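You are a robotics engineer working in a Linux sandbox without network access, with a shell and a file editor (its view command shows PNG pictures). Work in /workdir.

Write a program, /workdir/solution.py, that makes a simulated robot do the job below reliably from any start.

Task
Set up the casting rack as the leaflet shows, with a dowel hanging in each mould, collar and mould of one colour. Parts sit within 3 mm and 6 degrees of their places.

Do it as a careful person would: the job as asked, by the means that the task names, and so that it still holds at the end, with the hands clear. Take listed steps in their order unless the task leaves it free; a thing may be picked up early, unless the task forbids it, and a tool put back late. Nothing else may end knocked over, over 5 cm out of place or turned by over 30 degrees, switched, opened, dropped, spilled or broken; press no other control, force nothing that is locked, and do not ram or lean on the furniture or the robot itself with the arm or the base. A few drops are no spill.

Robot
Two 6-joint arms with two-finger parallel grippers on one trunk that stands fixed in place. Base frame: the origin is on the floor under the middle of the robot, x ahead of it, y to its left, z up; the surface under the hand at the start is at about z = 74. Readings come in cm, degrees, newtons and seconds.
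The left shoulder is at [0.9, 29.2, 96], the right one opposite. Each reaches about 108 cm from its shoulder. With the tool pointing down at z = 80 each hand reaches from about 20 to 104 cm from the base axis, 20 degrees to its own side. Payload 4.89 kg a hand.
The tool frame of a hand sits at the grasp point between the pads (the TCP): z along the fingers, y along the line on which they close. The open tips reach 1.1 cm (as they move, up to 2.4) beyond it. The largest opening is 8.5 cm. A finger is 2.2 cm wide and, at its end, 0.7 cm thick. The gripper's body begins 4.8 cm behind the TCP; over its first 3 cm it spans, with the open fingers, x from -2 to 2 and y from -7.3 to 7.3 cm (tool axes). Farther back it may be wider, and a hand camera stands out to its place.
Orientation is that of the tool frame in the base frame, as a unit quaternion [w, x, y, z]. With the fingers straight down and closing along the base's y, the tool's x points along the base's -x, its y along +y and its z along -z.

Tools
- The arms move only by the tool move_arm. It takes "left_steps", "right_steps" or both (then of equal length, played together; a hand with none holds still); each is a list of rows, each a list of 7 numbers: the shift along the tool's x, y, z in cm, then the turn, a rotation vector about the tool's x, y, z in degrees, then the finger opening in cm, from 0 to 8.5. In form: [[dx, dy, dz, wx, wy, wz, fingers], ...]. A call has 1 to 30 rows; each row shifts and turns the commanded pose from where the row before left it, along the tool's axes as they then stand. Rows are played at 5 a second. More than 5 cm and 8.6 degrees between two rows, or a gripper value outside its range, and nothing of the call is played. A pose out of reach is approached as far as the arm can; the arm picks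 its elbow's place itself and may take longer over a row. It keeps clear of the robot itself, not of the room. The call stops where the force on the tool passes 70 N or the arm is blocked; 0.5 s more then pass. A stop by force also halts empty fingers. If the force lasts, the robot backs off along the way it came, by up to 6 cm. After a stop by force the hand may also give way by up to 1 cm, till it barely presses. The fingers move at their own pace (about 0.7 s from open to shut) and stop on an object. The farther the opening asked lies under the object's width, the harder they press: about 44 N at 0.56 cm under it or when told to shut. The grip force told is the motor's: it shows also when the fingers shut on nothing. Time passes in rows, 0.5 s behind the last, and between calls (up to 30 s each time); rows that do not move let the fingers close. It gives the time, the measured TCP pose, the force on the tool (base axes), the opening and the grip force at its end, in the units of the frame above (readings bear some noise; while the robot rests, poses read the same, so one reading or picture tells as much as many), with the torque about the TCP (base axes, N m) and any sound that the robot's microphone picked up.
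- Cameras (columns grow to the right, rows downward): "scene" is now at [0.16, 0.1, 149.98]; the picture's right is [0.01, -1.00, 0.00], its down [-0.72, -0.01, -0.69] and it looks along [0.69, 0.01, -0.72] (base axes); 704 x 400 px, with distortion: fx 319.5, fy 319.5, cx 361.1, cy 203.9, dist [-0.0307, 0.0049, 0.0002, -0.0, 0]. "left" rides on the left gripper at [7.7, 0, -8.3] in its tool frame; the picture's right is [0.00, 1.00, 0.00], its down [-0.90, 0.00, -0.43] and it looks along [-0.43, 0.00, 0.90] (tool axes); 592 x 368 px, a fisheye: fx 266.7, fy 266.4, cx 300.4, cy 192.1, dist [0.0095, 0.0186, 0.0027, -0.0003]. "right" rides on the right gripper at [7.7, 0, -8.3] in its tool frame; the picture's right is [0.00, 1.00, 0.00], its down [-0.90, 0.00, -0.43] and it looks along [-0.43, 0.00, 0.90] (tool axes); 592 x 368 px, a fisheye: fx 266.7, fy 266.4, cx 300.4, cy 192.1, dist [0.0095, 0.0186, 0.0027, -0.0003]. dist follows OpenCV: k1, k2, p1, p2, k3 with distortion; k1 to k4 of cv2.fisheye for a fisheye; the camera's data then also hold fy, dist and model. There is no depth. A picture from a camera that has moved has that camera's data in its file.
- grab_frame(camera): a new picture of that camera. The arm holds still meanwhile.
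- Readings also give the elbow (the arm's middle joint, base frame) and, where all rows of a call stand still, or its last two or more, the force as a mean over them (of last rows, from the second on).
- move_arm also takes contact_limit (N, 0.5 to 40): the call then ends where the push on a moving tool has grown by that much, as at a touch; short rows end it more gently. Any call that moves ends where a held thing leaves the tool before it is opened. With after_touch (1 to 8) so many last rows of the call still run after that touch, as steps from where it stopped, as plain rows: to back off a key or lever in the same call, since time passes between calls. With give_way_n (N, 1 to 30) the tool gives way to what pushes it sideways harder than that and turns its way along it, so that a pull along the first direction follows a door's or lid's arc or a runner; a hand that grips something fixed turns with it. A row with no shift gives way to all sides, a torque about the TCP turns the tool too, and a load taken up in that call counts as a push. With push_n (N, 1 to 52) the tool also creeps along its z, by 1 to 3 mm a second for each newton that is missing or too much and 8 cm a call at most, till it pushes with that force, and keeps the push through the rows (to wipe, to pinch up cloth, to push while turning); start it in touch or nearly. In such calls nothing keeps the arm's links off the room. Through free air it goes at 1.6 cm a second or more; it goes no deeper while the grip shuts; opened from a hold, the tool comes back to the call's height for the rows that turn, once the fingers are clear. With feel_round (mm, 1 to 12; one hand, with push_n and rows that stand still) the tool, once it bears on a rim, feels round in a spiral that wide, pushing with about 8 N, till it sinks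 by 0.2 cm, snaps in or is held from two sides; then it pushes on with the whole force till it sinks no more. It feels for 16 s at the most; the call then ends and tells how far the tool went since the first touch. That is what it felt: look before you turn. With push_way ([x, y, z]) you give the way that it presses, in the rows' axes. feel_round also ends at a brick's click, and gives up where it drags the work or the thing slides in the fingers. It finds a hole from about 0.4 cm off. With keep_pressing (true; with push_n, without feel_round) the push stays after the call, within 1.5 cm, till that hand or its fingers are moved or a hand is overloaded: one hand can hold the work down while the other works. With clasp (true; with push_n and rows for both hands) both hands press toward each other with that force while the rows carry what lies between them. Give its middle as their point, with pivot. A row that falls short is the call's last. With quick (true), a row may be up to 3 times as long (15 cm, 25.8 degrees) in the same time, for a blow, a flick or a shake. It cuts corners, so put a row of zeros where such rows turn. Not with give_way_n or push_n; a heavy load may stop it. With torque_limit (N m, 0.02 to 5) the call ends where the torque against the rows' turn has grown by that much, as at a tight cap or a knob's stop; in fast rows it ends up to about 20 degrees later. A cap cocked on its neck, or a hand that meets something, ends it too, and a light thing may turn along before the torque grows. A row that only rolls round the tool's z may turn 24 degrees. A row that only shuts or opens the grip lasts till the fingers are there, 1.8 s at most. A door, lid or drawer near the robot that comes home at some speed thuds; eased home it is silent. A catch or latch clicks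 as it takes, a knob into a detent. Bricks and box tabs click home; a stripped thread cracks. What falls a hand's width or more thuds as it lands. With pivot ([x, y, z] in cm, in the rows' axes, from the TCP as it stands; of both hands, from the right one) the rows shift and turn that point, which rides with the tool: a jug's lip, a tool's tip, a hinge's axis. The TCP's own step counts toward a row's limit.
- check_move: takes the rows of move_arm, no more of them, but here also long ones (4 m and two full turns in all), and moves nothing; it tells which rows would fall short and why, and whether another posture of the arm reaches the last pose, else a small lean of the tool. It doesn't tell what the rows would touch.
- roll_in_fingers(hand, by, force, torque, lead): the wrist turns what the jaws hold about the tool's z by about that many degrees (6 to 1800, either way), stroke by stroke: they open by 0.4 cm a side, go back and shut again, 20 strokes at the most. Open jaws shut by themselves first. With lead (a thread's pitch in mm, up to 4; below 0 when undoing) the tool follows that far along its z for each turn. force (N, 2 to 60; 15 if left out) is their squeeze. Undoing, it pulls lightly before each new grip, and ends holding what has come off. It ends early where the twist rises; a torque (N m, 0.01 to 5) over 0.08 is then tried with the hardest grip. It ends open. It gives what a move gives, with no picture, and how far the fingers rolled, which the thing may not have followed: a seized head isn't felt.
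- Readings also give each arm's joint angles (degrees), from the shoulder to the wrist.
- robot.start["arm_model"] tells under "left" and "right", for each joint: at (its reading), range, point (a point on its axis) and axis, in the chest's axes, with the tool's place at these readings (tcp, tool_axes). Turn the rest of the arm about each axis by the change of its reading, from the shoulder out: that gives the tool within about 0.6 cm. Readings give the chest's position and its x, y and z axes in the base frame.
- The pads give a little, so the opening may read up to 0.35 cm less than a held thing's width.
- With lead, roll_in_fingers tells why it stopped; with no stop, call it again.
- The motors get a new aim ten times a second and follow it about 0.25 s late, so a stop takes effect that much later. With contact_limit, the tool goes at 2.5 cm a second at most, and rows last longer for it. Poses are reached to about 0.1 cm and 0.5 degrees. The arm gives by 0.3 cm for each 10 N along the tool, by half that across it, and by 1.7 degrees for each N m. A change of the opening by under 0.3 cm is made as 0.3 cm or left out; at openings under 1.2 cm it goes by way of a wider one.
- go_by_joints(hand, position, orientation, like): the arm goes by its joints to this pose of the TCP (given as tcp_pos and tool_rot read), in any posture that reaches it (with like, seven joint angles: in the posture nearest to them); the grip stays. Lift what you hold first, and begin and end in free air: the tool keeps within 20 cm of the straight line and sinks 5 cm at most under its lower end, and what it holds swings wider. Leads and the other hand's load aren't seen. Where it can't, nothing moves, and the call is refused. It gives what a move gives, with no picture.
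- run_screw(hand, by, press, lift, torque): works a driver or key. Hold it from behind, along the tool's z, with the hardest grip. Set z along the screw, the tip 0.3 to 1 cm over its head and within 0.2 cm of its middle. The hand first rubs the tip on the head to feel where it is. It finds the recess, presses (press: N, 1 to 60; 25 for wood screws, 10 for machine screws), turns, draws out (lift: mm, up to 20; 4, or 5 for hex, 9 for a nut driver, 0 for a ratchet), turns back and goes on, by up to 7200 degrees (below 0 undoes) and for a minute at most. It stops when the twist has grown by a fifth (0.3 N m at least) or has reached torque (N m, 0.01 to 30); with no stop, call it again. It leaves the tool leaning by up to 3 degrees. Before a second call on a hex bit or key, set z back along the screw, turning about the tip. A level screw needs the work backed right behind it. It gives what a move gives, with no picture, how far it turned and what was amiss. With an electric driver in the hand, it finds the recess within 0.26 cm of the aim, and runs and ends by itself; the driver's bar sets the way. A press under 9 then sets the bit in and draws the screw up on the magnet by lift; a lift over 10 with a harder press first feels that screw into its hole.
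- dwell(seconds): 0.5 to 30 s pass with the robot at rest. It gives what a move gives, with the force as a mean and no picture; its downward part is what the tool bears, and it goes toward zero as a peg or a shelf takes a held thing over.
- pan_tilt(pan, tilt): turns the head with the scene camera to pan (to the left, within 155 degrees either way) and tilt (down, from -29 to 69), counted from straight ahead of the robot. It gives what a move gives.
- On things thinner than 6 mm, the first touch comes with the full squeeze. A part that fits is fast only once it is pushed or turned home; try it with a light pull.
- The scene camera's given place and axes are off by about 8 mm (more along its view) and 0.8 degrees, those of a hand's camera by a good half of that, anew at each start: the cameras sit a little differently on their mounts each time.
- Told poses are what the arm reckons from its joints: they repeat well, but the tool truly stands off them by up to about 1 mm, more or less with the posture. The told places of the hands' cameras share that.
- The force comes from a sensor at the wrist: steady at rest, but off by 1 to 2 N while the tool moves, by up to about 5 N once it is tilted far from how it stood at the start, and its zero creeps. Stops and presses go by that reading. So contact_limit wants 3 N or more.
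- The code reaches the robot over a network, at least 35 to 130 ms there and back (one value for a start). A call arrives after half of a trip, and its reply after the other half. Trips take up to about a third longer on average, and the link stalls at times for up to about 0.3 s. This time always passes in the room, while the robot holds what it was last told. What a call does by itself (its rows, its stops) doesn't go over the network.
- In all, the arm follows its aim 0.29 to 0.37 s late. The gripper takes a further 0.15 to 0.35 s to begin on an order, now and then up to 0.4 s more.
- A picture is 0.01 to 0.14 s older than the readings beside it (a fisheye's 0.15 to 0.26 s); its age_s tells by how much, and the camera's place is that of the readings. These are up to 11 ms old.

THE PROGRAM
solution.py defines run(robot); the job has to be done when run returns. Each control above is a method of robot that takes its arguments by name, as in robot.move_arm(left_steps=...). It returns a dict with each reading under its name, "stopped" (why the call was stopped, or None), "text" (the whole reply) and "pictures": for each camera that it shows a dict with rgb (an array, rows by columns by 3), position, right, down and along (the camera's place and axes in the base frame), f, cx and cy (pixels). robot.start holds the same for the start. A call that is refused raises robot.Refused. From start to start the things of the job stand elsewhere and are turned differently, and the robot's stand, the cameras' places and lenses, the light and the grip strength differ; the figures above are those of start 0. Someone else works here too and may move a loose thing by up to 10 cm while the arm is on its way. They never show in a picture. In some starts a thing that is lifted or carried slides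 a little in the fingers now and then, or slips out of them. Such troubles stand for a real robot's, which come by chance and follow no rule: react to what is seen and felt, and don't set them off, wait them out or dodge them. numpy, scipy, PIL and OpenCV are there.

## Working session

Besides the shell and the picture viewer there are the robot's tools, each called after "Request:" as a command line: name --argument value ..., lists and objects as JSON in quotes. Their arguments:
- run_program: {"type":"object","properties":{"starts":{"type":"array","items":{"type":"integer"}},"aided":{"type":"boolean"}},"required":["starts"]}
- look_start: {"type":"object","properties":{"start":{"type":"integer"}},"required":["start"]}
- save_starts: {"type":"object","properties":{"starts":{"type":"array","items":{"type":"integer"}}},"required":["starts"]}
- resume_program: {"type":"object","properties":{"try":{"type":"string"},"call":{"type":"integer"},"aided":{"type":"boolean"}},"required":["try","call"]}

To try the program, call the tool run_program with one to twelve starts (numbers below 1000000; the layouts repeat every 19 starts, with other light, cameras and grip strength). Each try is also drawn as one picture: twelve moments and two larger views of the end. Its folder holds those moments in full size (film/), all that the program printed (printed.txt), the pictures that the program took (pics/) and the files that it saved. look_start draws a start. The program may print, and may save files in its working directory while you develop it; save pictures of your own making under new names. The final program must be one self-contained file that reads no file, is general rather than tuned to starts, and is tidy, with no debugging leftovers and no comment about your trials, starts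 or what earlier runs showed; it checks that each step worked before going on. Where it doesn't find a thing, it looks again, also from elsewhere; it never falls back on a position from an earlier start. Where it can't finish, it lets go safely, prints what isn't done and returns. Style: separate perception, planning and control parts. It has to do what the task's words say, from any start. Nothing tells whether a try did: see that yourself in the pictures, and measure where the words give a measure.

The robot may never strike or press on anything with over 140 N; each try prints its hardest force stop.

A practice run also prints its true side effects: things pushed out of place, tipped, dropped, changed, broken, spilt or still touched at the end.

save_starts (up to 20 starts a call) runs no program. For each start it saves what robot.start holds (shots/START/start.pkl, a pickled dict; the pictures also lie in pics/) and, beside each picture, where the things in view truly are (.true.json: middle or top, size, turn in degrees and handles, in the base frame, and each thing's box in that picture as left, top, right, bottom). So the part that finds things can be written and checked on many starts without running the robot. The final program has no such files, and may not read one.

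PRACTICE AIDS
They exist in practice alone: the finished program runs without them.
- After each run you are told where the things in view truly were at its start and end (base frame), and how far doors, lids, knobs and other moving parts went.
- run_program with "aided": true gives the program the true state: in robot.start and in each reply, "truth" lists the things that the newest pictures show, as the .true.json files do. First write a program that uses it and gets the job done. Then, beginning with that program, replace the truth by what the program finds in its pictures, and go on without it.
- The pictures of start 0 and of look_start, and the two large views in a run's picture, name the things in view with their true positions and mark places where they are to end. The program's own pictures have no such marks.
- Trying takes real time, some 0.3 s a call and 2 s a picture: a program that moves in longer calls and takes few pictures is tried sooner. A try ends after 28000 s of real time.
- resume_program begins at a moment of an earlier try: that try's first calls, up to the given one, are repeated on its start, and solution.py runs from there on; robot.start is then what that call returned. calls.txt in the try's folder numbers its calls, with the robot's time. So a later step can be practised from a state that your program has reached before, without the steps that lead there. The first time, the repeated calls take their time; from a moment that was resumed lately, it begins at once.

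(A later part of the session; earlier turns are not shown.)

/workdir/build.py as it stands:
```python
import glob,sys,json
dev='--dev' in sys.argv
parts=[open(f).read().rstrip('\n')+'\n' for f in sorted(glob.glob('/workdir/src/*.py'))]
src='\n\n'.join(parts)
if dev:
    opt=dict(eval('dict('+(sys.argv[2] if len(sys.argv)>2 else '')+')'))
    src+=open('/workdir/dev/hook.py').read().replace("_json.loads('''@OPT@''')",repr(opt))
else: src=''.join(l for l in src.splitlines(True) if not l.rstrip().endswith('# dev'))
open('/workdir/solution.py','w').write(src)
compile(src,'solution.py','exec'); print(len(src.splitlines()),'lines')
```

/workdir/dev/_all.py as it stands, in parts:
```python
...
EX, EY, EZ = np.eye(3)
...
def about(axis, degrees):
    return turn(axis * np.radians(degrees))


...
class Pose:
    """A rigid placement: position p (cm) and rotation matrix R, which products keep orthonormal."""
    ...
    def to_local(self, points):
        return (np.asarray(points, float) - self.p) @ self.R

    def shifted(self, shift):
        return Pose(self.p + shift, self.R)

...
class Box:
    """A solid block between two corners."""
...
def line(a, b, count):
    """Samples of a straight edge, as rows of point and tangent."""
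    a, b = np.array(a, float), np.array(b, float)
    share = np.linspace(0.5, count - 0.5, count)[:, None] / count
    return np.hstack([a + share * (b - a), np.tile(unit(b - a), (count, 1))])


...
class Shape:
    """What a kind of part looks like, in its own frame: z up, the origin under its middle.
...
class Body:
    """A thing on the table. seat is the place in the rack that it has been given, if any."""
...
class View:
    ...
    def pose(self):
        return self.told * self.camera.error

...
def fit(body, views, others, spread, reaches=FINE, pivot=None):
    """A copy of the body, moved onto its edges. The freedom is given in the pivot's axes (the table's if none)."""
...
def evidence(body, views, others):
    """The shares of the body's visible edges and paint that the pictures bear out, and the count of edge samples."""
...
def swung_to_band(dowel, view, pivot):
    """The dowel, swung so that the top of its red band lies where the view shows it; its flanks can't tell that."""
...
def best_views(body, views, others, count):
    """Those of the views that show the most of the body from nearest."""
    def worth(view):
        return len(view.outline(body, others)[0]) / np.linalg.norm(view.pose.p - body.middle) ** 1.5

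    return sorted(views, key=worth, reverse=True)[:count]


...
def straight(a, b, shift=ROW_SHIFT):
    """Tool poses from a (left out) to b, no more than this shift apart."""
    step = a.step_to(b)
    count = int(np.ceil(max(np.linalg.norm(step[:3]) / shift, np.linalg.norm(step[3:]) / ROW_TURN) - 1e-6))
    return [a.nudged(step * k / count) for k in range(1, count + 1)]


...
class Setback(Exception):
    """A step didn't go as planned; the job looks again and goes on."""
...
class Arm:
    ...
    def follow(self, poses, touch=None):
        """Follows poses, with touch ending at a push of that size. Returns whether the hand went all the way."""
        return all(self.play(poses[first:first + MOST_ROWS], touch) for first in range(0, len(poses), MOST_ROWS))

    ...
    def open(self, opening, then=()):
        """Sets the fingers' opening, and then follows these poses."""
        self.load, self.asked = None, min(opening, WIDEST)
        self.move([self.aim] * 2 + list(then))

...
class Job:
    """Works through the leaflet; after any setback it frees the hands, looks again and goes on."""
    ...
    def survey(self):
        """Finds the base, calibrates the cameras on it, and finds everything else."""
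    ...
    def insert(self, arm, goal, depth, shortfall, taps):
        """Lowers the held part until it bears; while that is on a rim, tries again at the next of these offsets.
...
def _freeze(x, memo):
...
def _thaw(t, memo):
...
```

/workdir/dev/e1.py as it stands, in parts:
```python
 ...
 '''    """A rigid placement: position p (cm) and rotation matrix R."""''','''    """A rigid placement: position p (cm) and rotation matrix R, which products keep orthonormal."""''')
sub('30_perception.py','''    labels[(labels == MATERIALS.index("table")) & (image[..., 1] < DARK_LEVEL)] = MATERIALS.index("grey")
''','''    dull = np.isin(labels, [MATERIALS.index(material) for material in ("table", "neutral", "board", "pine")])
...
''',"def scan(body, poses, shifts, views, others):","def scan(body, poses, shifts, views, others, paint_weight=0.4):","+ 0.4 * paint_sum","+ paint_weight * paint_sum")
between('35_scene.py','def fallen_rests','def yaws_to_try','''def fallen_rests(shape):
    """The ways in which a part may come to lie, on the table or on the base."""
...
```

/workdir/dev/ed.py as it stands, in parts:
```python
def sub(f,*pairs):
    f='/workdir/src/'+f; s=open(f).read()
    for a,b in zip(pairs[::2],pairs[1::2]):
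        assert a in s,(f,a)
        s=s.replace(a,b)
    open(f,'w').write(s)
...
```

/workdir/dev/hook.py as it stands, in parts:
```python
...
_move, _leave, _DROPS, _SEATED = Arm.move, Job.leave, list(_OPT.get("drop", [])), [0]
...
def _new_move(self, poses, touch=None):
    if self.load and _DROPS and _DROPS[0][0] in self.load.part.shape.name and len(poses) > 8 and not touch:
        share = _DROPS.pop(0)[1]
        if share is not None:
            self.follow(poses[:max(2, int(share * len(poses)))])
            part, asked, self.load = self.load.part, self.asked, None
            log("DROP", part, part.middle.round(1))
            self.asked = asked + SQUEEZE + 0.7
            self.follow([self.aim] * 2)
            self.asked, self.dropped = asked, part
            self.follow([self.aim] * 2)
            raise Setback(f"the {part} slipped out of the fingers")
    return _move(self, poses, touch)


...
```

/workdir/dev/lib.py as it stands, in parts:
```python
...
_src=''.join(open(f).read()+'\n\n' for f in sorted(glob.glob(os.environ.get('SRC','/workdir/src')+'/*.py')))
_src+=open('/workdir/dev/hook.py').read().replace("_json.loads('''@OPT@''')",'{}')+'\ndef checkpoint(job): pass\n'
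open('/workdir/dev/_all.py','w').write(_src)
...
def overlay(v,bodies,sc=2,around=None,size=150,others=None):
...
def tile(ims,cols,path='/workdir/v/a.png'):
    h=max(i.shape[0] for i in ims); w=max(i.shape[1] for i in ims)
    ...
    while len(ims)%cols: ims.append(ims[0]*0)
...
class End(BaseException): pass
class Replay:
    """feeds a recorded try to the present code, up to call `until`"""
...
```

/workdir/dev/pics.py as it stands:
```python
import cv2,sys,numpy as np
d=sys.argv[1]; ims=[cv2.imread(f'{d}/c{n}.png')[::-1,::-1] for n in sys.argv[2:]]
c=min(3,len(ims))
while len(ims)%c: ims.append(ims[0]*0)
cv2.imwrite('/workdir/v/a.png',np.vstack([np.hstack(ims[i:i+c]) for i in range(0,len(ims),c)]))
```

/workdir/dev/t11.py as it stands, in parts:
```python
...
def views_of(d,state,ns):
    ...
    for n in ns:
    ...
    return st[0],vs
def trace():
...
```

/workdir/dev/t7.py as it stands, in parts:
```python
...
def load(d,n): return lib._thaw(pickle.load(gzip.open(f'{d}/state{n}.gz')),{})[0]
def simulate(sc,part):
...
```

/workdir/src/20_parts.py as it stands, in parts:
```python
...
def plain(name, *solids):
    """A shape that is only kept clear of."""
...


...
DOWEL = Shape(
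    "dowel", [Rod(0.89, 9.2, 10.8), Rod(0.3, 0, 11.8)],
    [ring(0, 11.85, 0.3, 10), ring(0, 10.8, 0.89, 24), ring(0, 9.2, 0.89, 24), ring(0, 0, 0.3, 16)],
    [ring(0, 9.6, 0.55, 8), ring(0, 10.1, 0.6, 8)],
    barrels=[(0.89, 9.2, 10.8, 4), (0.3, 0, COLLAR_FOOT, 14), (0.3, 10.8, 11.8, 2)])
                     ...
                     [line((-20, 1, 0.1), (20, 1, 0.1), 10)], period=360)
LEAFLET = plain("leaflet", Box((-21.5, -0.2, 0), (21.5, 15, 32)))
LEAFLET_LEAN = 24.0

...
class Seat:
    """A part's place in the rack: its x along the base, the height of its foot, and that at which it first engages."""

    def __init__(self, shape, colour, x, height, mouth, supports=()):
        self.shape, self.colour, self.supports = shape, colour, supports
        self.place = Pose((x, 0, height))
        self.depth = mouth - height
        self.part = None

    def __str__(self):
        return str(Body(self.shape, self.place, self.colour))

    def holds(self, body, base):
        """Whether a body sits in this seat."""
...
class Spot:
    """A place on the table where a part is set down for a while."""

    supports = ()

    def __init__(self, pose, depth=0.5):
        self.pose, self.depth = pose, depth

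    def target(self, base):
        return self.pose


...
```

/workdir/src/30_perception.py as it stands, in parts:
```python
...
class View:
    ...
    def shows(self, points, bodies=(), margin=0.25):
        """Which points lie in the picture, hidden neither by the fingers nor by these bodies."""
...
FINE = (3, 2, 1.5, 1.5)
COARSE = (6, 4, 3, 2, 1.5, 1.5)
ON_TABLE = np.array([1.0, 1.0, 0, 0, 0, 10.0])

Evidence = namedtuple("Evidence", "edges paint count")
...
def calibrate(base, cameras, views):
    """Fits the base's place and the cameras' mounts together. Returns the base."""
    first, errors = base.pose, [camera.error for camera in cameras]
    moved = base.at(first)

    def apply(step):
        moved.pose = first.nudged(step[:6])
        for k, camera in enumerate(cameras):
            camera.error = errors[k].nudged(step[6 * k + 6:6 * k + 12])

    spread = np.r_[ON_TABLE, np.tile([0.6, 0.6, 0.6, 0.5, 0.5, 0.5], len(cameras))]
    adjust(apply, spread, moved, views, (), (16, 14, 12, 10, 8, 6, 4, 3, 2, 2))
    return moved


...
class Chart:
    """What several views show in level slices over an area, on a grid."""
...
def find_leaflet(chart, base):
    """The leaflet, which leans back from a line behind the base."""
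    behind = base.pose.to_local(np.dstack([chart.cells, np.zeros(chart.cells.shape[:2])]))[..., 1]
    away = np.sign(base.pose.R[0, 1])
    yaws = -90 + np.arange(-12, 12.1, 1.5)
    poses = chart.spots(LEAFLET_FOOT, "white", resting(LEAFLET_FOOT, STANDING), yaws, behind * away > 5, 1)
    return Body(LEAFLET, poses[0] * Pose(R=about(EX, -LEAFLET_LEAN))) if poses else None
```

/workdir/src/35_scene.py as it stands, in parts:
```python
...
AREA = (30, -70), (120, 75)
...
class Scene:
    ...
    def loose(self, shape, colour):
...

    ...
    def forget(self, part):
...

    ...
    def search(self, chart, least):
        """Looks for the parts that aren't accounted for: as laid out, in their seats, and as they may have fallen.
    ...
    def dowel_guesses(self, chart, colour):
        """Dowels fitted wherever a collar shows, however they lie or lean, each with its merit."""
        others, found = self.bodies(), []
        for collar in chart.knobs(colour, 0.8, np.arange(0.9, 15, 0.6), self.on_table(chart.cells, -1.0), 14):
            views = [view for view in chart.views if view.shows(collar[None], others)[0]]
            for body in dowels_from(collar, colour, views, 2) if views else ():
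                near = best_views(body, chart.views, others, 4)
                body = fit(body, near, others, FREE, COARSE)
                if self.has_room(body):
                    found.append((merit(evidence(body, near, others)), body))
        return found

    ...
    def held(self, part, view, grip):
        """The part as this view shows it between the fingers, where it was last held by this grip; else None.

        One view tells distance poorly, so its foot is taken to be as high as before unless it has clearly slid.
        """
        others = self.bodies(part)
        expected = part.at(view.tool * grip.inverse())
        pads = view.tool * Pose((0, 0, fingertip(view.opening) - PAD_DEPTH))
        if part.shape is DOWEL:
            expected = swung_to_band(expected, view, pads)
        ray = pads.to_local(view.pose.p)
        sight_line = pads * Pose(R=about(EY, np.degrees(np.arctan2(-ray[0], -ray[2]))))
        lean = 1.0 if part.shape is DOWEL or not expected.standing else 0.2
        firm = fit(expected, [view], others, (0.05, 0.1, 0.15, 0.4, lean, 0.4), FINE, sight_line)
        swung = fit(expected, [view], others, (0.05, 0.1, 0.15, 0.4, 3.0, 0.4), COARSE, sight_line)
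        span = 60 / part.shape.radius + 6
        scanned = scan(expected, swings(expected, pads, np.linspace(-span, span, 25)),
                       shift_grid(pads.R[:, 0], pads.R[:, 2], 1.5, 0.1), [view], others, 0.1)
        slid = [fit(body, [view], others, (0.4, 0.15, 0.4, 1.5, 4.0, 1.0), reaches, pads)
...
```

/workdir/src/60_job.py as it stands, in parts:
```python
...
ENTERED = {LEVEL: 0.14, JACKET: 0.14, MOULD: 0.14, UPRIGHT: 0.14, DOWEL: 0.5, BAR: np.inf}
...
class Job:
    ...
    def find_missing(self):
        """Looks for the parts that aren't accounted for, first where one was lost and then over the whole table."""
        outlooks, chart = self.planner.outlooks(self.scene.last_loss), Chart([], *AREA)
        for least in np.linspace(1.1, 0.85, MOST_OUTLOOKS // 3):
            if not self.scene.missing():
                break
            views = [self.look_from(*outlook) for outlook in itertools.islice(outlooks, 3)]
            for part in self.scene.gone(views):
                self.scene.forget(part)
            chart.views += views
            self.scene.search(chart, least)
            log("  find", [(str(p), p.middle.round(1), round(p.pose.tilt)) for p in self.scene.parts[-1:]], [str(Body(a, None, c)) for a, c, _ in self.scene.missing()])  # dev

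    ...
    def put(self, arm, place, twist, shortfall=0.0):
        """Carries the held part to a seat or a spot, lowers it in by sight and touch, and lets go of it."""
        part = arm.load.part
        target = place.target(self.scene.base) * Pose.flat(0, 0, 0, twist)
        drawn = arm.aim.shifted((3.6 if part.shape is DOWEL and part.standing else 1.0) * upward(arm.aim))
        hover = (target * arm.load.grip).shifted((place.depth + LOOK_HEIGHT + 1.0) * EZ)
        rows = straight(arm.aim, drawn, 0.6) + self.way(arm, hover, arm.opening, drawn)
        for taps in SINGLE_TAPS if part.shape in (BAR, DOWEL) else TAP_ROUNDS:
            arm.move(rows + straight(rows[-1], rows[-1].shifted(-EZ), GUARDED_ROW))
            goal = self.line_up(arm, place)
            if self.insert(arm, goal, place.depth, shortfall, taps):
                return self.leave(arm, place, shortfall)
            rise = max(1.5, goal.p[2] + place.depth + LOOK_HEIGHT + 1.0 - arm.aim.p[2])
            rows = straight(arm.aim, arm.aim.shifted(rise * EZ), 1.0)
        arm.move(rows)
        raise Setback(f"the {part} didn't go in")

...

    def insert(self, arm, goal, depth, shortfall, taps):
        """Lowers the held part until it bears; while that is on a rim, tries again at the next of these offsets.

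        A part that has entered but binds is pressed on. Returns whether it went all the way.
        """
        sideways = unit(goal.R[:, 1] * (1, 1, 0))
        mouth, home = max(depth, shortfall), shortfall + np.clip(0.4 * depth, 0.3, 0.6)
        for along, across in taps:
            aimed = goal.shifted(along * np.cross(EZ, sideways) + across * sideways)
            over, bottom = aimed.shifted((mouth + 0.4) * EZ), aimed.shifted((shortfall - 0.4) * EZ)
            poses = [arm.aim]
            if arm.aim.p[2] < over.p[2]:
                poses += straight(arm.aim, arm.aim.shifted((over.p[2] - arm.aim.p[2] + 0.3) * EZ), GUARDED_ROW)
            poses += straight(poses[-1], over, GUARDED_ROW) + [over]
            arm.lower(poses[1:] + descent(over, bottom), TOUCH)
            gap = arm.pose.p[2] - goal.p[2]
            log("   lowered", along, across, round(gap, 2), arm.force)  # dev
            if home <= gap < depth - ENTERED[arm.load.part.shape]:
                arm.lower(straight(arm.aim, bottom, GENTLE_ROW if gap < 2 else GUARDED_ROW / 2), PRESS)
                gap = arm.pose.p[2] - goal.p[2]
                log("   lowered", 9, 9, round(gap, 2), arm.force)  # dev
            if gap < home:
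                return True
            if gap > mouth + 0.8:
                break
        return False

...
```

View /workdir/v/a.png

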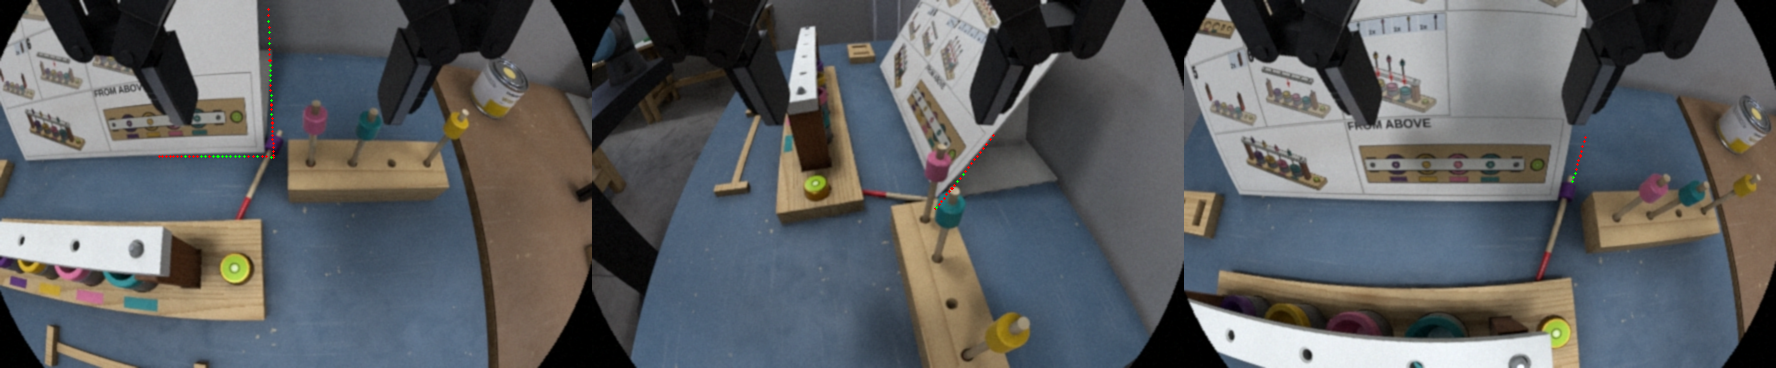

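```bash
cd /workdir; cat > dev/t17.py <<'E'
from lib import *
import lib
S=Shape('leaflet',[Box((-21.2,0,0),(21.2,15,30))],[line((-21,0,0.1),(21,0,0.1),40)]+[line((x,0,0),(x,0,24),24) for x in (-21,21)],[np.zeros((0,3))],period=360,spacing=10)
ims=[]
for d in sys.argv[1:]:
    got=[]; lib.log=lambda *a:None
    f0=lib.find_leaflet
    def f(chart,base): got.append((chart,base,f0(chart,base))); raise End()
    lib.find_leaflet=f
    try: Job(Replay(d,27)).survey()
    except End: pass
    lib.find_leaflet=f0
    ch,base,lf=got[0]; foot=lf.pose*Pose(R=about(EX,24)); b=Body(S,foot*Pose(R=about(EX,-27)))
    vs=best_views(b,ch.views,[base],6)
    r=fit(b,vs,[base],(1,1,0,4,0,3),(14,12,10,8,6,4,3,2),foot)
    print(d,foot.to_local(r.pose.p).round(2),round(r.pose.yaw-foot.yaw,2),round(r.pose.tilt,1),np.round(evidence(r,vs,[base]),2))
    ims+=[overlay(v,[r],sc=1,others=[base]) for v in vs[:3]]
tile(ims[:9],3)
E
rm -f v/a.png; python3 dev/t17.py runs/013_start27 runs/013_start25 runs/013_start26 runs/013_start28 runs/012_start2? runs/011_start1
```

```text
Traceback (most recent call last):
  File "/workdir/dev/t17.py", line 16, in <module>
    print(d,foot.to_local(r.pose.p).round(2),round(r.pose.yaw-foot.yaw,2),round(r.pose.tilt,1),np.round(evidence(r,vs,[base]),2))
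                                                                                                        ~~~~~~~~^^^^^^^^^^^^^
  File "/workdir/dev/_all.py", line 664, in evidence
    paint.append(painted_as(found[found != MATERIALS.index("unseen")], body.colour))
                 ~~~~~~~~~~^^^^^^^^^^^^^^^^^^^^^^^^^^^^^^^^^^^^^^^^^^^^^^^^^^^^^^^^
  File "/workdir/dev/_all.py", line 455, in painted_as
    return np.isin(labels, [MATERIALS.index(material) for material in (colour,) + KINDRED.get(colour, ())])
                            ~~~~~~~~~~~~~~~^^^^^^^^^^
ValueError: None is not in list
```

View /workdir/v/a.png

```text
The path /workdir/v/a.png does not exist. Please provide a valid path.
```

```bash
cd /workdir; sed -i "s/about(EX,-27)))/about(EX,-27)),'white')/" dev/t17.py; rm -f v/a.png; python3 dev/t17.py runs/013_start27 runs/013_start25 runs/013_start26 runs/013_start28 runs/012_start2? runs/011_start1
```

```text
runs/013_start27 [ 0.02 -0.08  0.  ] 1.57 26.3 [  0.82   0.5  271.  ]
runs/013_start25 [ 0.48 -0.1   0.  ] 1.57 28.2 [  0.82   0.5  310.  ]
runs/013_start26 [-0.23  0.09 -0.  ] 0.76 27.7 [  0.83   0.5  275.  ]
runs/013_start28 [-0.44 -0.06  0.  ] 1.54 28.3 [  0.85   0.5  297.  ]
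runs/012_start21 [-0.84 -0.24  0.  ] -0.47 26.1 [  0.75   0.5  246.  ]
runs/012_start22 [ 0.02 -0.09  0.  ] 1.52 27.4 [  0.67   0.5  305.  ]
runs/012_start23 [-0.08 -0.13  0.  ] 1.55 24.9 [  0.75   0.5  291.  ]
runs/011_start1 [-0.06  0.01 -0.  ] 0.35 27.1 [  0.74   0.5  290.  ]
```

View /workdir/v/a.png

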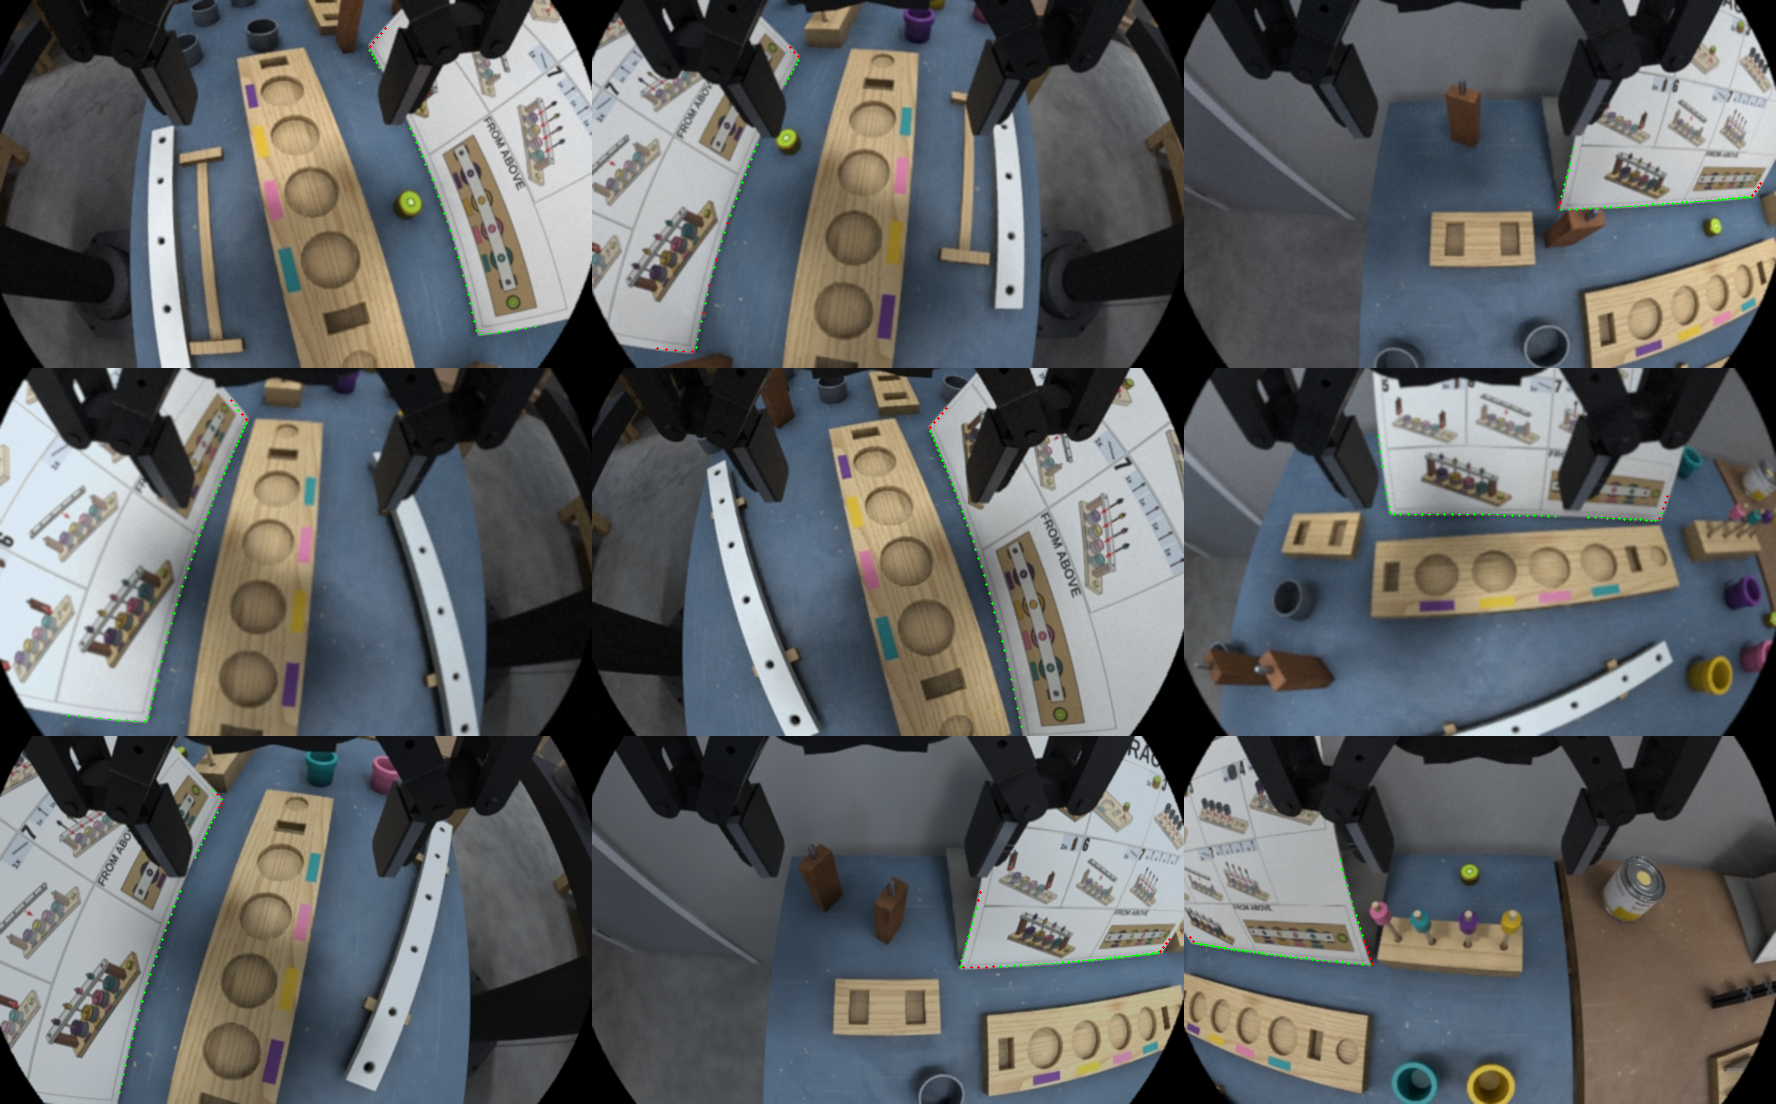

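```bash
cd /workdir; python3 - <<'E'
s=open('dev/t17.py').read()
s=s[:s.index('    r=fit(')]+'''    for w in (20.4,20.55,20.7,20.85,21):
        S=Shape('leaflet',[Box((-w,0,0),(w,15,30))],[line((-w,0,0.1),(w,0,0.1),40)]+[line((x,0,0),(x,0,24),24) for x in (-w,w)],[np.zeros((0,3))],period=360,spacing=10)
        b.shape=S; r=fit(b,vs,[base],(1,1,0,4,0,3),(14,12,10,8,6,4,3,2),foot)
        print(d,w,foot.to_local(r.pose.p).round(2),round(r.pose.yaw,2),round(r.pose.tilt,1),np.round(evidence(r,vs,[base]),2))
'''
open('dev/t18.py','w').write(s)
E
python3 dev/t18.py runs/013_start27 runs/013_start25 runs/012_start2[23]
```

```text
runs/013_start27 20.4 [ 0.6  -0.06  0.  ] -89.98 26.3 [  0.84   0.5  273.  ]
runs/013_start27 20.55 [ 0.47 -0.06  0.  ] -90.03 26.8 [  0.89   0.5  272.  ]
runs/013_start27 20.7 [ 0.37 -0.05  0.  ] -90.02 26.4 [  0.83   0.5  273.  ]
runs/013_start27 20.85 [ 0.16 -0.06  0.  ] -90.07 26.7 [  0.84   0.5  272.  ]
runs/013_start27 21 [ 0.02 -0.08  0.  ] -89.93 26.3 [  0.82   0.5  271.  ]
runs/013_start25 20.4 [-0.12 -0.11  0.  ] -89.9 28.2 [  0.77   0.5  321.  ]
runs/013_start25 20.55 [ 0.04 -0.11  0.  ] -89.89 28.3 [  0.79   0.5  316.  ]
runs/013_start25 20.7 [ 0.14 -0.1   0.  ] -89.97 27.7 [  0.75   0.5  310.  ]
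runs/013_start25 20.85 [ 0.38 -0.1   0.  ] -89.84 28.4 [  0.77   0.5  310.  ]
runs/013_start25 21 [ 0.48 -0.1   0.  ] -89.93 28.2 [  0.82   0.5  310.  ]
runs/012_start22 20.4 [-0.04 -0.08  0.  ] -89.94 33.1 [  0.66   0.5  314.  ]
runs/012_start22 20.55 [ 0.01 -0.08  0.  ] -89.96 32.4 [  0.65   0.5  313.  ]
runs/012_start22 20.7 [ 0.   -0.08  0.  ] -89.95 30.5 [  0.7   0.5 310. ]
runs/012_start22 20.85 [ 0.03 -0.08  0.  ] -90.0 29.2 [  0.71   0.5  307.  ]
runs/012_start22 21 [ 0.02 -0.09  0.  ] -89.98 27.4 [  0.67   0.5  305.  ]
runs/012_start23 20.4 [-0.73 -0.15  0.  ] -89.91 25.8 [  0.73   0.5  294.  ]
runs/012_start23 20.55 [-0.57 -0.15  0.  ] -89.92 26.1 [  0.77   0.5  293.  ]
runs/012_start23 20.7 [-0.43 -0.14  0.  ] -89.95 25.4 [  0.79   0.5  289.  ]
runs/012_start23 20.85 [-0.26 -0.13  0.  ] -90.02 23.0 [  0.77   0.5  290.  ]
runs/012_start23 21 [-0.08 -0.13  0.  ] -89.95 24.9 [  0.75   0.5  291.  ]
```

```bash
cd /workdir; python3 - <<'E'
import sys; sys.path.insert(0,'dev')
from ed import *
sub('20_parts.py','''LEAFLET = plain("leaflet", Box((-21.5, -0.2, 0), (21.5, 15, 32)))
LEAFLET_LEAN = 24.0''','''LEAFLET = Shape("leaflet", [Box((-21, 0, 0), (21, 15, 32))],
                [line((-20.7, 0, 0.1), (20.7, 0, 0.1), 40)] + [line((x, 0, 0), (x, 0, 24), 24) for x in (-20.7, 20.7)],
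                [np.zeros((0, 3))], period=360, spacing=10)
LEAFLET_LEAN = 26.0''')
sub('30_perception.py','''    return Body(LEAFLET, poses[0] * Pose(R=about(EX, -LEAFLET_LEAN))) if poses else None
''','''    if not poses:
        return None
    leaflet = Body(LEAFLET, poses[0] * Pose(R=about(EX, -LEAFLET_LEAN)))
    return fit(leaflet, best_views(leaflet, chart.views, [base], 6), [base], ON_TABLE, WIDE)
''','''COARSE = (6, 4, 3, 2, 1.5, 1.5)
''','''COARSE = (6, 4, 3, 2, 1.5, 1.5)
WIDE = (16, 14, 12, 10, 8, 6, 4, 3, 2, 2)
''','(), (16, 14, 12, 10, 8, 6, 4, 3, 2, 2))','(), WIDE)')
sub('35_scene.py','view.shows(collar[None], others)[0]]','view.shows(collar[None], self.parts + [self.base])[0]]')
E
cat > dev/fix.py <<'E'
# refit the leaflet of a saved state from the survey of a run
from t7 import *
d,src,dst=sys.argv[1:4]; lib.log=lambda *a:None; got=[]
f0=lib.find_leaflet
def f(chart,base): got.append(f0(chart,base)); raise End()
lib.find_leaflet=f
try: Job(Replay(d,27)).survey()
except End: pass
for s in glob.glob(src):
    st=lib._thaw(pickle.load(gzip.open(s)),{}); print(st[0].fixtures[0].pose.p,got[0].pose.p,got[0].pose.yaw); st[0].fixtures[0].pose=got[0].pose
    pickle.dump(lib._freeze(st,{}),gzip.open(dst+'_'+os.path.basename(s),'wb',1))
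E
mkdir -p st; python3 dev/fix.py runs/013_start27 'runs/013_start27/state*.gz' st/27 | tail -1
cat > dev/t16.py <<'E'
from t11 import *
trace()
for d,ns in (('runs/017_start27',[11,13,15]),('runs/016_start27',[12,14,16])):
    sc,vs=views_of(d,'st/27_state155.gz',ns)
    sc.forget(sc.loose(DOWEL,'purple')[0]); sc.search(Chart(vs,*AREA),1.0); t=time.time(); print(simulate(sc,sc.parts[-1]),time.time()-t)
E
python3 dev/t16.py
```

```text
[90.00051401  0.53926542 74.        ] [89.93732527  0.66516455 74.        ] -90.00107502151943
   dowel_guesses purple dowel [77.1  5.  80. ] 43 [ 0.53  0.57 99.  ] 0.82 True
   dowel_guesses purple dowel [ 86.7 -19.4  74.7] 86 [  0.87   0.98 172.  ] 1.37 True
   dowel_guesses purple dowel [ 90.1 -24.9  76.1] 103 [  0.52   0.98 147.  ] 1.01 True
   dowel_guesses purple dowel [77.3  2.6 83. ] 21 [  0.54   0.35 156.  ] 0.71 True
   dowel_guesses purple dowel [77.6  1.8 83.2] 44 [  0.5    0.38 165.  ] 0.69 True
   dowel_guesses purple dowel [77.7  0.2 85. ] 34 [  0.49   0.32 188.  ] 0.65 True
[0]    merit purple dowel 1.37
['r9/6>6tilt86', 'r4/36>50S short0.2'] 9.379721879959106
   seat_guesses purple dowel [75.7 -8.3 92.5] 5 [ 0.51  0.5  53.  ] 0.76 True
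   dowel_guesses purple dowel [ 84.2 -20.8  77. ] 61 [  0.77   0.91 281.  ] 1.22 True
   dowel_guesses purple dowel [ 87.2 -27.3  77.4] 68 [  0.48   0.89 237.  ] 0.92 True
   dowel_guesses purple dowel [77.2  3.6 81.2] 44 [  0.51   0.5  112.  ] 0.76 True
   dowel_guesses purple dowel [77.5  1.6 83.2] 40 [  0.46   0.35 148.  ] 0.63 True
   dowel_guesses purple dowel [77.8  0.1 85.3] 45 [  0.5    0.32 188.  ] 0.66 False
   dowel_guesses purple dowel [ 83.2 -21.5  80.1] 40 [  0.51   0.32 263.  ] 0.67 False
[0]    merit purple dowel 1.22
['r3/9>16tilt86', 'r4/36>50S short0.2'] 8.97514033317566
```

```bash
cd /workdir; sed -i 's/np.linspace(1.1, 0.85, MOST/np.linspace(1.15, 0.95, MOST/' src/60_job.py; python3 build.py --dev "state='/workdir/st/27_state155.gz',drop=[('dowel',0.55)],seats=1,exec='Scene.due_seats=lambda self:self.steps[5][:1]'"
```

```text
2221 lines
```

Request:
resume_program --try "013_start27" --call 155

```text
start 27: the program ran to its end; ended at 928 s after 202 calls; force stops 0; side effects: none; picture: runs/018_start27/film.png
truly, at the start (base frame, cm): casting rack base middle [75.3, -0.2, 75.1], turned -87.0 degrees; round spirit level middle [85.2, -4.2, 74.9], turned -143.0 degrees; mould jacket middle [61.2, 24.8, 75.7], turned 79.0 degrees; silicone mould middle [72.4, -27.8, 76.4], turned 169.0 degrees; collared dowel middle [86.6, -33.6, 80.4], turned 90.0 degrees; mould jacket middle [63.8, 36.4, 75.7], turned -178.0 degrees; silicone mould middle [70.2, -39.8, 76.4], turned 167.0 degrees; collared dowel middle [86.8, -37.6, 80.4], turned 90.0 degrees; mould jacket middle [73.4, 25.4, 75.7], turned 105.0 degrees; silicone mould middle [60.5, -38.0, 76.4], turned -111.0 degrees; collared dowel middle [86.7, -25.0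, 80.4], turned 90.0 degrees; mould jacket middle [70.9, 41.3, 75.7], turned -169.0 degrees; silicone mould middle [98.3, -39.1, 76.4], turned -150.0 degrees; collared dowel middle [86.4, -29.2, 80.4], turned 90.0 degrees; rack upright middle [100.6, 34.2, 80.0], turned 157.0 degrees; rack upright middle [85.9, 22.5, 80.0], turned 3.0 degrees
truly, at the end (base frame, cm): casting rack base middle [75.3, -0.2, 75.1], turned -87.0 degrees; round spirit level middle [76.4, -18.2, 76.5], turned -158.0 degrees; mould jacket middle [75.4, -1.4, 77.0], turned 64.0 degrees; silicone mould middle [74.6, 12.1, 77.7], turned -161.0 degrees; collared dowel middle [74.6, 12.3, 83.0], turned -163.0 degrees; mould jacket middle [75.8, -8.2, 77.0], turned 150.0 degrees; silicone mould middle [75.1, 5.5, 77.7], turned -148.0 degrees; collared dowel middle [86.8, -37.6, 80.4], turned 90.0 degrees; mould jacket middle [74.6, 12.2, 77.0], turned 90.0 degrees; silicone mould middle [75.5, -1.4, 77.7], turned -81.0 degrees; collared dowel middle [86.7, -25.0, 80.4], turned 90.0 degrees; mould jacket middle [75.0, 5.4, 77.0], turned 161.0 degrees; silicone mould middle [75.9, -8.2, 77.7], turned -135.0 degrees; collared dowel middle [86.4, -29.2, 80.4], turned 90.0 degrees; rack upright middle [74.3, 17.8, 80.7], turned 93.0 degrees; rack upright middle [76.1, -13.6, 80.7], turned -86.0 degrees
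.9]
[160]    band -27.5 0.48
[160]    scores [0.96 0.92 0.92 0.89]
[160]    band -27.6 0.48
[160]    held [ 0.    0.    0.   -0.01 -0.12  0.  ] e0.88 p0.97 n72
[160]    error [0.14 0.08 0.02]
[161]    lowered 0 0 0.33 [0.8 2.  1.6]
[163]    band -18.3 0.49
[163]    scores [0.98 0.94 0.91 0.9 ]
[163]    band -19.8 0.49
[163]    held [0.   0.   0.   0.03 0.09 0.  ] e0.88 p0.97 n72
[163]    error [0.04 0.02 0.05]
[164]    lowered -0.14 0.14 0.31 [1.  1.6 0.2]
[166]    band -10.0 0.5
[166]    scores [0.93 0.89 0.86 0.92]
[166]    band -9.4 0.5
[166]    held [-0.    0.   -0.    0.01  0.07  0.  ] e0.86 p0.97 n72
[166]    error [0.02 0.23 0.1 ]
[167]    lowered -0.14 -0.14 0.33 [1.1 2.2 0.3]
[169]    band -27.4 0.49
[169]    scores [0.92 0.9  0.85 0.85]
[169]    band -28.1 0.49
[169]    held [ 0.   -0.    0.   -0.03 -0.08 -0.  ] e0.88 p0.97 n72
[169]    error [0.25 0.06 0.06]
[170]    lowered 0.14 0.14 0.32 [1.5 2.1 0.7]
[172]    band -27.6 0.49
[172]    scores [0.91 0.87 0.84 0.84]
[172]    band -26.9 0.49
[172]    held [-0.    0.   -0.   -0.01  0.14  0.  ] e0.84 p0.97 n72
[172]    error [0.2  0.03 0.05]
[173]    lowered 0.14 -0.14 0.33 [1.3 1.  0.9]
[175]    band -26.1 0.48
[175]    scores [0.92 0.88 0.85 0.85]
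[175]    band -26.4 0.48
[175]    held [ 0.   -0.    0.    0.   -0.04 -0.  ] e0.87 p0.97 n72
[175]    error [0.03 0.2  0.05]
[176]    lowered -0.3 0 0.33 [1.4 1.5 0.8]
[178]    band -26.1 0.49
[178]    scores [0.95 0.91 0.88 0.91]
[178]    band -26.1 0.49
[178]    held [ 0.   -0.    0.   -0.02 -0.01 -0.  ] e0.88 p0.97 n72
[178]    error [0.26 0.25 0.01]
[179]    lowered 0.3 0 0.31 [1.1 1.6 0.5]
Looking again: the purple dowel didn't go in.
[190]    merit purple dowel 1.2
[190]   find [('purple dowel', array([ 65.9, -34.7,  74.8]), 87)] []
[190] purple dowel False right 4.4 1.78 [ 70. -31.  77.  45. -37.   0.] 0.2
[192]    seen [0.08 0.05 0.  ] e0.81 p0.97 n96
[194]    seen [-0.07  0.02  0.  ] e0.79 p0.97 n96
[195]    grip 1.78 1.73 [-0.7 -0.4  1.1]
[198]    band -1.0 0.53
[198]    scores [0.92 0.95 0.94 0.94]
[198]    band 0.0 0.53
[198]    held [ 0.32  0.    0.01 -0.23 -2.94 -0.  ] e0.82 p0.97 n74
[198]    rack None None None
[198]    support [-0.05  0.13  0.  ] e0.96 p0.96 n65
[198]    error [0.18 0.26 0.12]
[200]    lowered 0 0 0.11 [0.8 3.3 3.3]
[202]    rack [-0.09  0.15  0.  ] -0.08 e0.90 p0.88 n26
[202]    support [ 0.09 -0.1   0.  ] e0.95 p0.97 n83
[202]    verify [-0.06  0.04 -0.  ] e0.94 p0.97 n61
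Stopped: enough
real time 977 cpu 79 calls 202
```

```bash
cd /workdir; bash dev/q.sh runs/018_start27 | cut -c1-700; grep -n "^\[[0-9]\{1,2\}\]" runs/018_start27/printed.txt | head -50 | cut -d: -f2-
```

```text
== runs/018_start27
[1] purple dowel right 1.0 1.78 [87 -33 87 -75 9 1]
[7] DROP purple dowel [82.9 -19.3 95]
Looking again: the purple dowel slipped out of the fingers.
[15] find [('bar', array([75.3, 2.1, 85.4]), 0)] ['purple dowel']
[21] find [('bar', array([75.3, 2.1, 85.4]), 0)] ['purple dowel']
[28] find [('bar', array([75.3, 2.1, 85.4]), 0)] ['purple dowel']
[36] find [('bar', array([75.3, 2.1, 85.4]), 0)] ['purple dowel']
[45] find [('purple dowel', array([86.9, -21.1, 74.7]), 87)] []
[45] purple dowel [62 -25 74] right 7.6 0.6 [84 -20 77 154 -3 0] held53 [-1.230e+00 -1.000e-02 1.900e-01 3.900e-01 2.902e+01 -5.000e-02] e0.58 held55 [-1.46 -0.07 1.14 -0.25 12.91 0.21] e0.60
Looking again: the right arm was stopped on its way.
 held58 [-0. 0. -0.06 0.02 -1.93 -0.01] e0.64 L2.42 held61 [0.38 -0. -1.3 -0.21 -17.83 -0.04] e0.79 held63 [0.38 0.04 0.19 0.36 18.72 -0.02] e0.54 held65 [-0.76 -0.03 -0.42 -0.3 -15.74 0.11] e0.80 held67 [0.59 0.02 0.25 0.28 16.51 -0.02] e0.54 L1.51@-0.15,0.0 held70 [-0.67 0.07 0. 0.39 -2.37 -0.22] e0.68 L2.12@0.15,0.0 held73 [0.47 -0.04 0.05 -0.24 7.41 0.11] e0.57 L1.4@0.0,0.15 held76 [-0.62 -0. -0.13 -0.08 -7.47 0.03] e0.64 L2.17@0.0,-0.15 held79 [0.6 0. 0.04 0.04 7.16 -0.] e0.51 L1.36 held82 [-0.66 0.04 -0.11 0.17 -4.55 -0.11] e0.59 L2.13@-0.14,0.14 held85 [0.69 -0.04 0.13 -0.13 8.65 0.08] e0.46 L1.2@-0.14,-0.14 held88 [-7.400e-01 -1.000e-02 -2.500e-01 -7.000e-02 -1.026e+01 2.000e-02] e0.
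Looking again: the purple dowel didn't go in.
 held101 [-1.810e+00 -0.000e+00 2.200e-01 2.600e-01 1.391e+01 -1.000e-02] e0.64 L2.58 held104 [-0.92 -0.05 -0.25 -1.13 -11.15 0.27] e0.76 L3.66@-0.15,0.0 held107 [2.16 0.04 -0.26 0.53 -13.74 -0.46] e0.71 held109 [-0.06 0. -0. 0.05 0.55 0.] e0.70 L2.24@0.15,0.0 L2.26@0.0,0.15 held115 [2.03 -0.02 0.19 -0.16 -12.7 -0.] e0.93 L0.67@0.0,-0.15 held118 [0.48 -0. 0.13 -0.17 -13.83 -0.02] e0.44 L0.57 L0.41@-0.14,0.14 L0.41@-0.14,-0.14 held127 [-1.19e+00 2.00e-02 1.40e-01 4.20e-01 2.94e+01 0.00e+00] e0.58 held129 [8.400e-01 -2.000e-02 4.000e-01 -3.100e-01 -2.595e+01 1.000e-02] e0.83 held131 [-0.14 0.01 0.05 0.03 2.97 -0.] e0.67 L0.65@0.14,0.14 held134 [0.51 -0.01 -0.14 -0.13 -6.66 0.01] e0.79 L0.34@0.
Looking again: the purple dowel didn't go in.
 L0.33 L0.36@-0.15,0.0 L0.32@0.15,0.0 L0.34@0.0,0.15 L0.33@0.0,-0.15 L0.33 L0.31@-0.14,0.14 L0.33@-0.14,-0.14 L0.32@0.14,0.14 L0.33@0.14,-0.14 L0.33@-0.3,0.0 L0.31@0.3,0.0
Looking again: the purple dowel didn't go in.
[190] find [('purple dowel', array([65.9, -34.7, 74.8]), 87)] []
[190] purple dowel right 4.4 1.78 [70 -31 77 45 -37 0] 0.2 held198 [0.32 0. 0.01 -0.23 -2.94 -0.] e0.82 RACK198 None None None L0.11
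Stopped: enough

real time 977 cpu 79 calls 202

[1] purple dowel False right 1.0 1.78 [ 87. -33.  87. -75.   9.   1.] 0.0
[3]    seen [-0.02 -0.   -0.  ] e0.86 p0.91 n71
[5]    seen [-0.03  0.04  0.  ] e0.93 p0.97 n69
[6]    grip 1.78 1.73 [0.  0.  1.5]
[7] DROP purple dowel [ 82.9 -19.3  95. ]
[15]   find [('bar', array([75.3,  2.1, 85.4]), 0)] ['purple dowel']
[21]   find [('bar', array([75.3,  2.1, 85.4]), 0)] ['purple dowel']
[28]   find [('bar', array([75.3,  2.1, 85.4]), 0)] ['purple dowel']
[36]   find [('bar', array([75.3,  2.1, 85.4]), 0)] ['purple dowel']
[45]    merit purple dowel 1.1
[45]   find [('purple dowel', array([ 86.9, -21.1,  74.7]), 87)] []
[45] purple dowel [ 62. -25.  74.] right 7.6 0.6 [ 84. -20.  77. 154.  -3.   0.] 0.0
[48]    seen [ 0.05 -0.05  0.  ] e0.83 p0.97 n96
[50]    seen [-0.03 -0.03  0.  ] e0.83 p0.97 n84
[51]    grip 0.6 0.64 [1.  1.2 1.1]
[53]    band -29.9 0.45
[53]    scores [0.94 0.9  0.87 0.86]
[53]    band -30.0 0.43
[53]    held [-1.230e+00 -1.000e-02  1.900e-01  3.900e-01  2.902e+01 -5.000e-02] e0.58 p0.74 n71
[53]    error [ 0.92  0.9  11.27]
[55]    band -29.9 0.62
[55]    scores [0.44 0.41 0.41 0.6 ]
[55]    band 29.9 0.47
[55]    held [-1.46 -0.07  1.14 -0.25 12.91  0.21] e0.60 p0.97 n76
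[55]    error [0.76 0.85 1.61]
[58]    band 29.9 0.46
[58]    scores [0.67 0.69 0.65 0.68]
[58]    band 29.9 0.49
[58]    held [-0.    0.   -0.06  0.02 -1.93 -0.01] e0.64 p0.97 n77
[58]    error [0.2  0.04 0.55]
[59]    lowered 0 0 2.42 [0.9 2.1 0.9]
[61]    band 29.9 0.51
[61]    scores [0.69 0.71 0.71 0.79]
[61]    band -17.5 0.61
[61]    held [  0.38  -0.    -1.3   -0.21 -17.83  -0.04] e0.79 p0.97 n73
[61]    error [2.52 0.08 3.79]
[63]    band -16.8 0.47
[63]    scores [0.83 0.78 0.9  0.91]
[63]    band -29.9 0.48
[63]    held [ 0.38  0.04  0.19  0.36 18.72 -0.02] e0.54 p0.03 n70
[63]    error [0.4  0.13 4.17]
[65]    band -5.2 0.62
[65]    scores [0.65 0.62 0.53 0.8 ]
[65]    band -15.4 0.6
[65]    held [ -0.76  -0.03  -0.42  -0.3  -15.74   0.11] e0.80 p0.97 n73
[65]    error [1.25 0.05 3.88]
[67]    band -15.4 0.53
[67]    scores [0.85 0.79 0.82 0.93]
[67]    band -30.0 0.54
[67]    held [ 0.59  0.02  0.25  0.28 16.51 -0.02] e0.54 p0.09 n70
```

```bash
cd /workdir; python3 - <<'E'
import sys; sys.path.insert(0,'dev')
from ed import *
sub('35_scene.py','''        if part.shape is DOWEL:
            expected = swung_to_band(expected, view, pads)
''','''        hanging = part.shape is DOWEL and expected.pose.tilt < 35
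        if hanging:
            expected = swung_to_band(expected, view, pads)
''','''        if part.shape is DOWEL:
            seen = swung_to_band''','''        if hanging:
            seen = swung_to_band''')
sub('20_parts.py','''        self.depth = mouth - height
''','''        self.depth = mouth - height
        self.slack = np.clip(0.4 * self.depth, 0.3, 0.6)
''','''    """A part's place in the rack: its x along the base, the height of its foot, and that at which it first engages."""
''','''    """A part's place in the rack: its x along the base, the height of its foot, and that at which it first engages.

    A part that bears less than slack above its place is taken to be home.
    """
''','''    supports = ()

''','''    supports, slack = (), 1.2

''')
sub('60_job.py','self.insert(arm, goal, place.depth, shortfall, taps)','self.insert(arm, goal, place, shortfall, taps)','def insert(self, arm, goal, depth, shortfall, taps)','def insert(self, arm, goal, place, shortfall, taps)',
'mouth, home = max(depth, shortfall), shortfall + np.clip(0.4 * depth, 0.3, 0.6)','mouth, home = max(place.depth, shortfall), shortfall + place.slack','gap < depth - ENTERED','gap < place.depth - ENTERED')
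s=open('dev/hook.py').read()
s=s.replace('''        pass

''','''        pass
    for seat in itertools.chain(*job.scene.steps):
        seat.slack = np.clip(0.4 * seat.depth, 0.3, 0.6)

''',1)
open('dev/hook.py','w').write(s)
E
rm -f v/a.png; ALL=1 python3 dev/t11.py runs/018_start27 st/27_state155.gz 'purple dowel' 11 13 15 2>&1 | grep -v seat_ | tail -22;  python3 dev/pics.py runs/018_start27 11 13 15
```

```text
   dowel_guesses purple dowel [69.1 -4.7 82.6] 16 [  0.42   0.28 149.  ] 0.0 False
   dowel_guesses purple dowel [68.5 -1.7 83.9] 48 [  0.44   0.34 118.  ] 0.0 False
   dowel_guesses purple dowel [68.7 -7.  83.9] 22 [  0.39   0.28 137.  ] 0.0 False
   dowel_guesses purple dowel [67.6 -4.8 86. ] 57 [ 0.35  0.39 85.  ] 0.0 False
bar [75.27  2.08 85.4 ] 0.0 [(<lib.Shape object at 0x7f836467a360>, 'purple', 1)] 5.375154495239258
```

View /workdir/v/a.png

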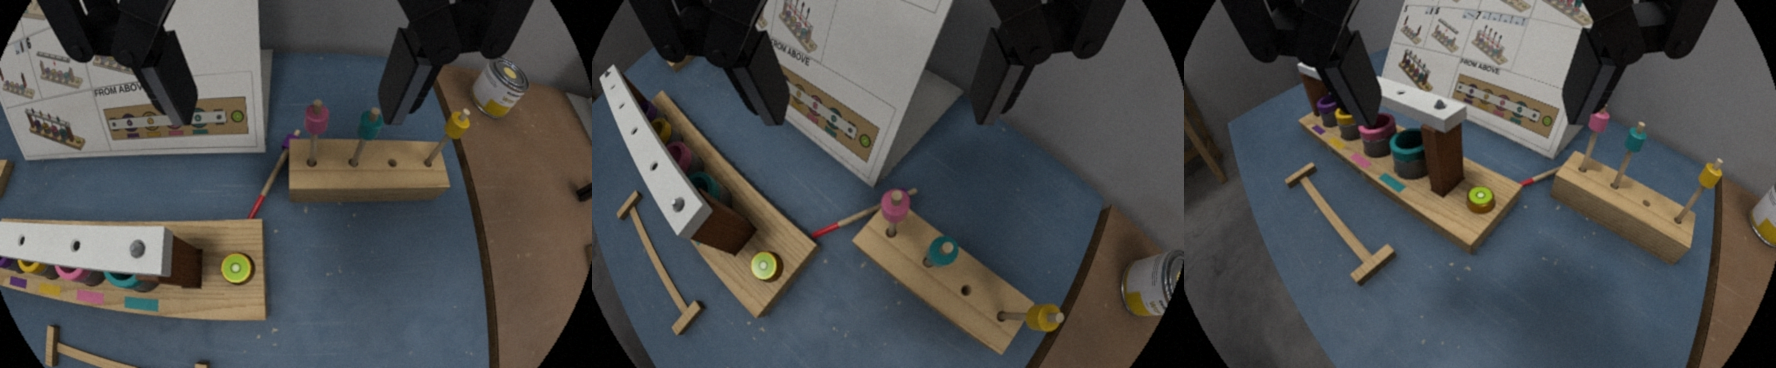

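```bash
cd /workdir; python3 - <<'E'
s=open('dev/hook.py').read()
s=s.replace('''        share = _DROPS.pop(0)[1]
''','''        _, share, lift, pitch = (_DROPS.pop(0) + (0, 0))[:4]
''').replace('''            part, asked, self.load =''','''            if lift:
                up = self.aim.shifted(lift * EZ)
                self.follow(straight(self.aim, up) + straight(up, Pose(up.p, about(EY, -pitch) @ up.R)))
            part, asked, self.load =''')
s=s.replace('''            raise Setback(f"the {part} slipped''','''            if lift:
                self.follow(straight(self.aim, up.shifted(6 * EZ)))
            raise Setback(f"the {part} slipped''')
open('dev/hook.py','w').write(s)
E
python3 build.py --dev "state='/workdir/st/27_state26.gz',drop=[('upright',0.55,3,35)],seats=1,skip=[0,1,2]"
```

```text
2233 lines
```

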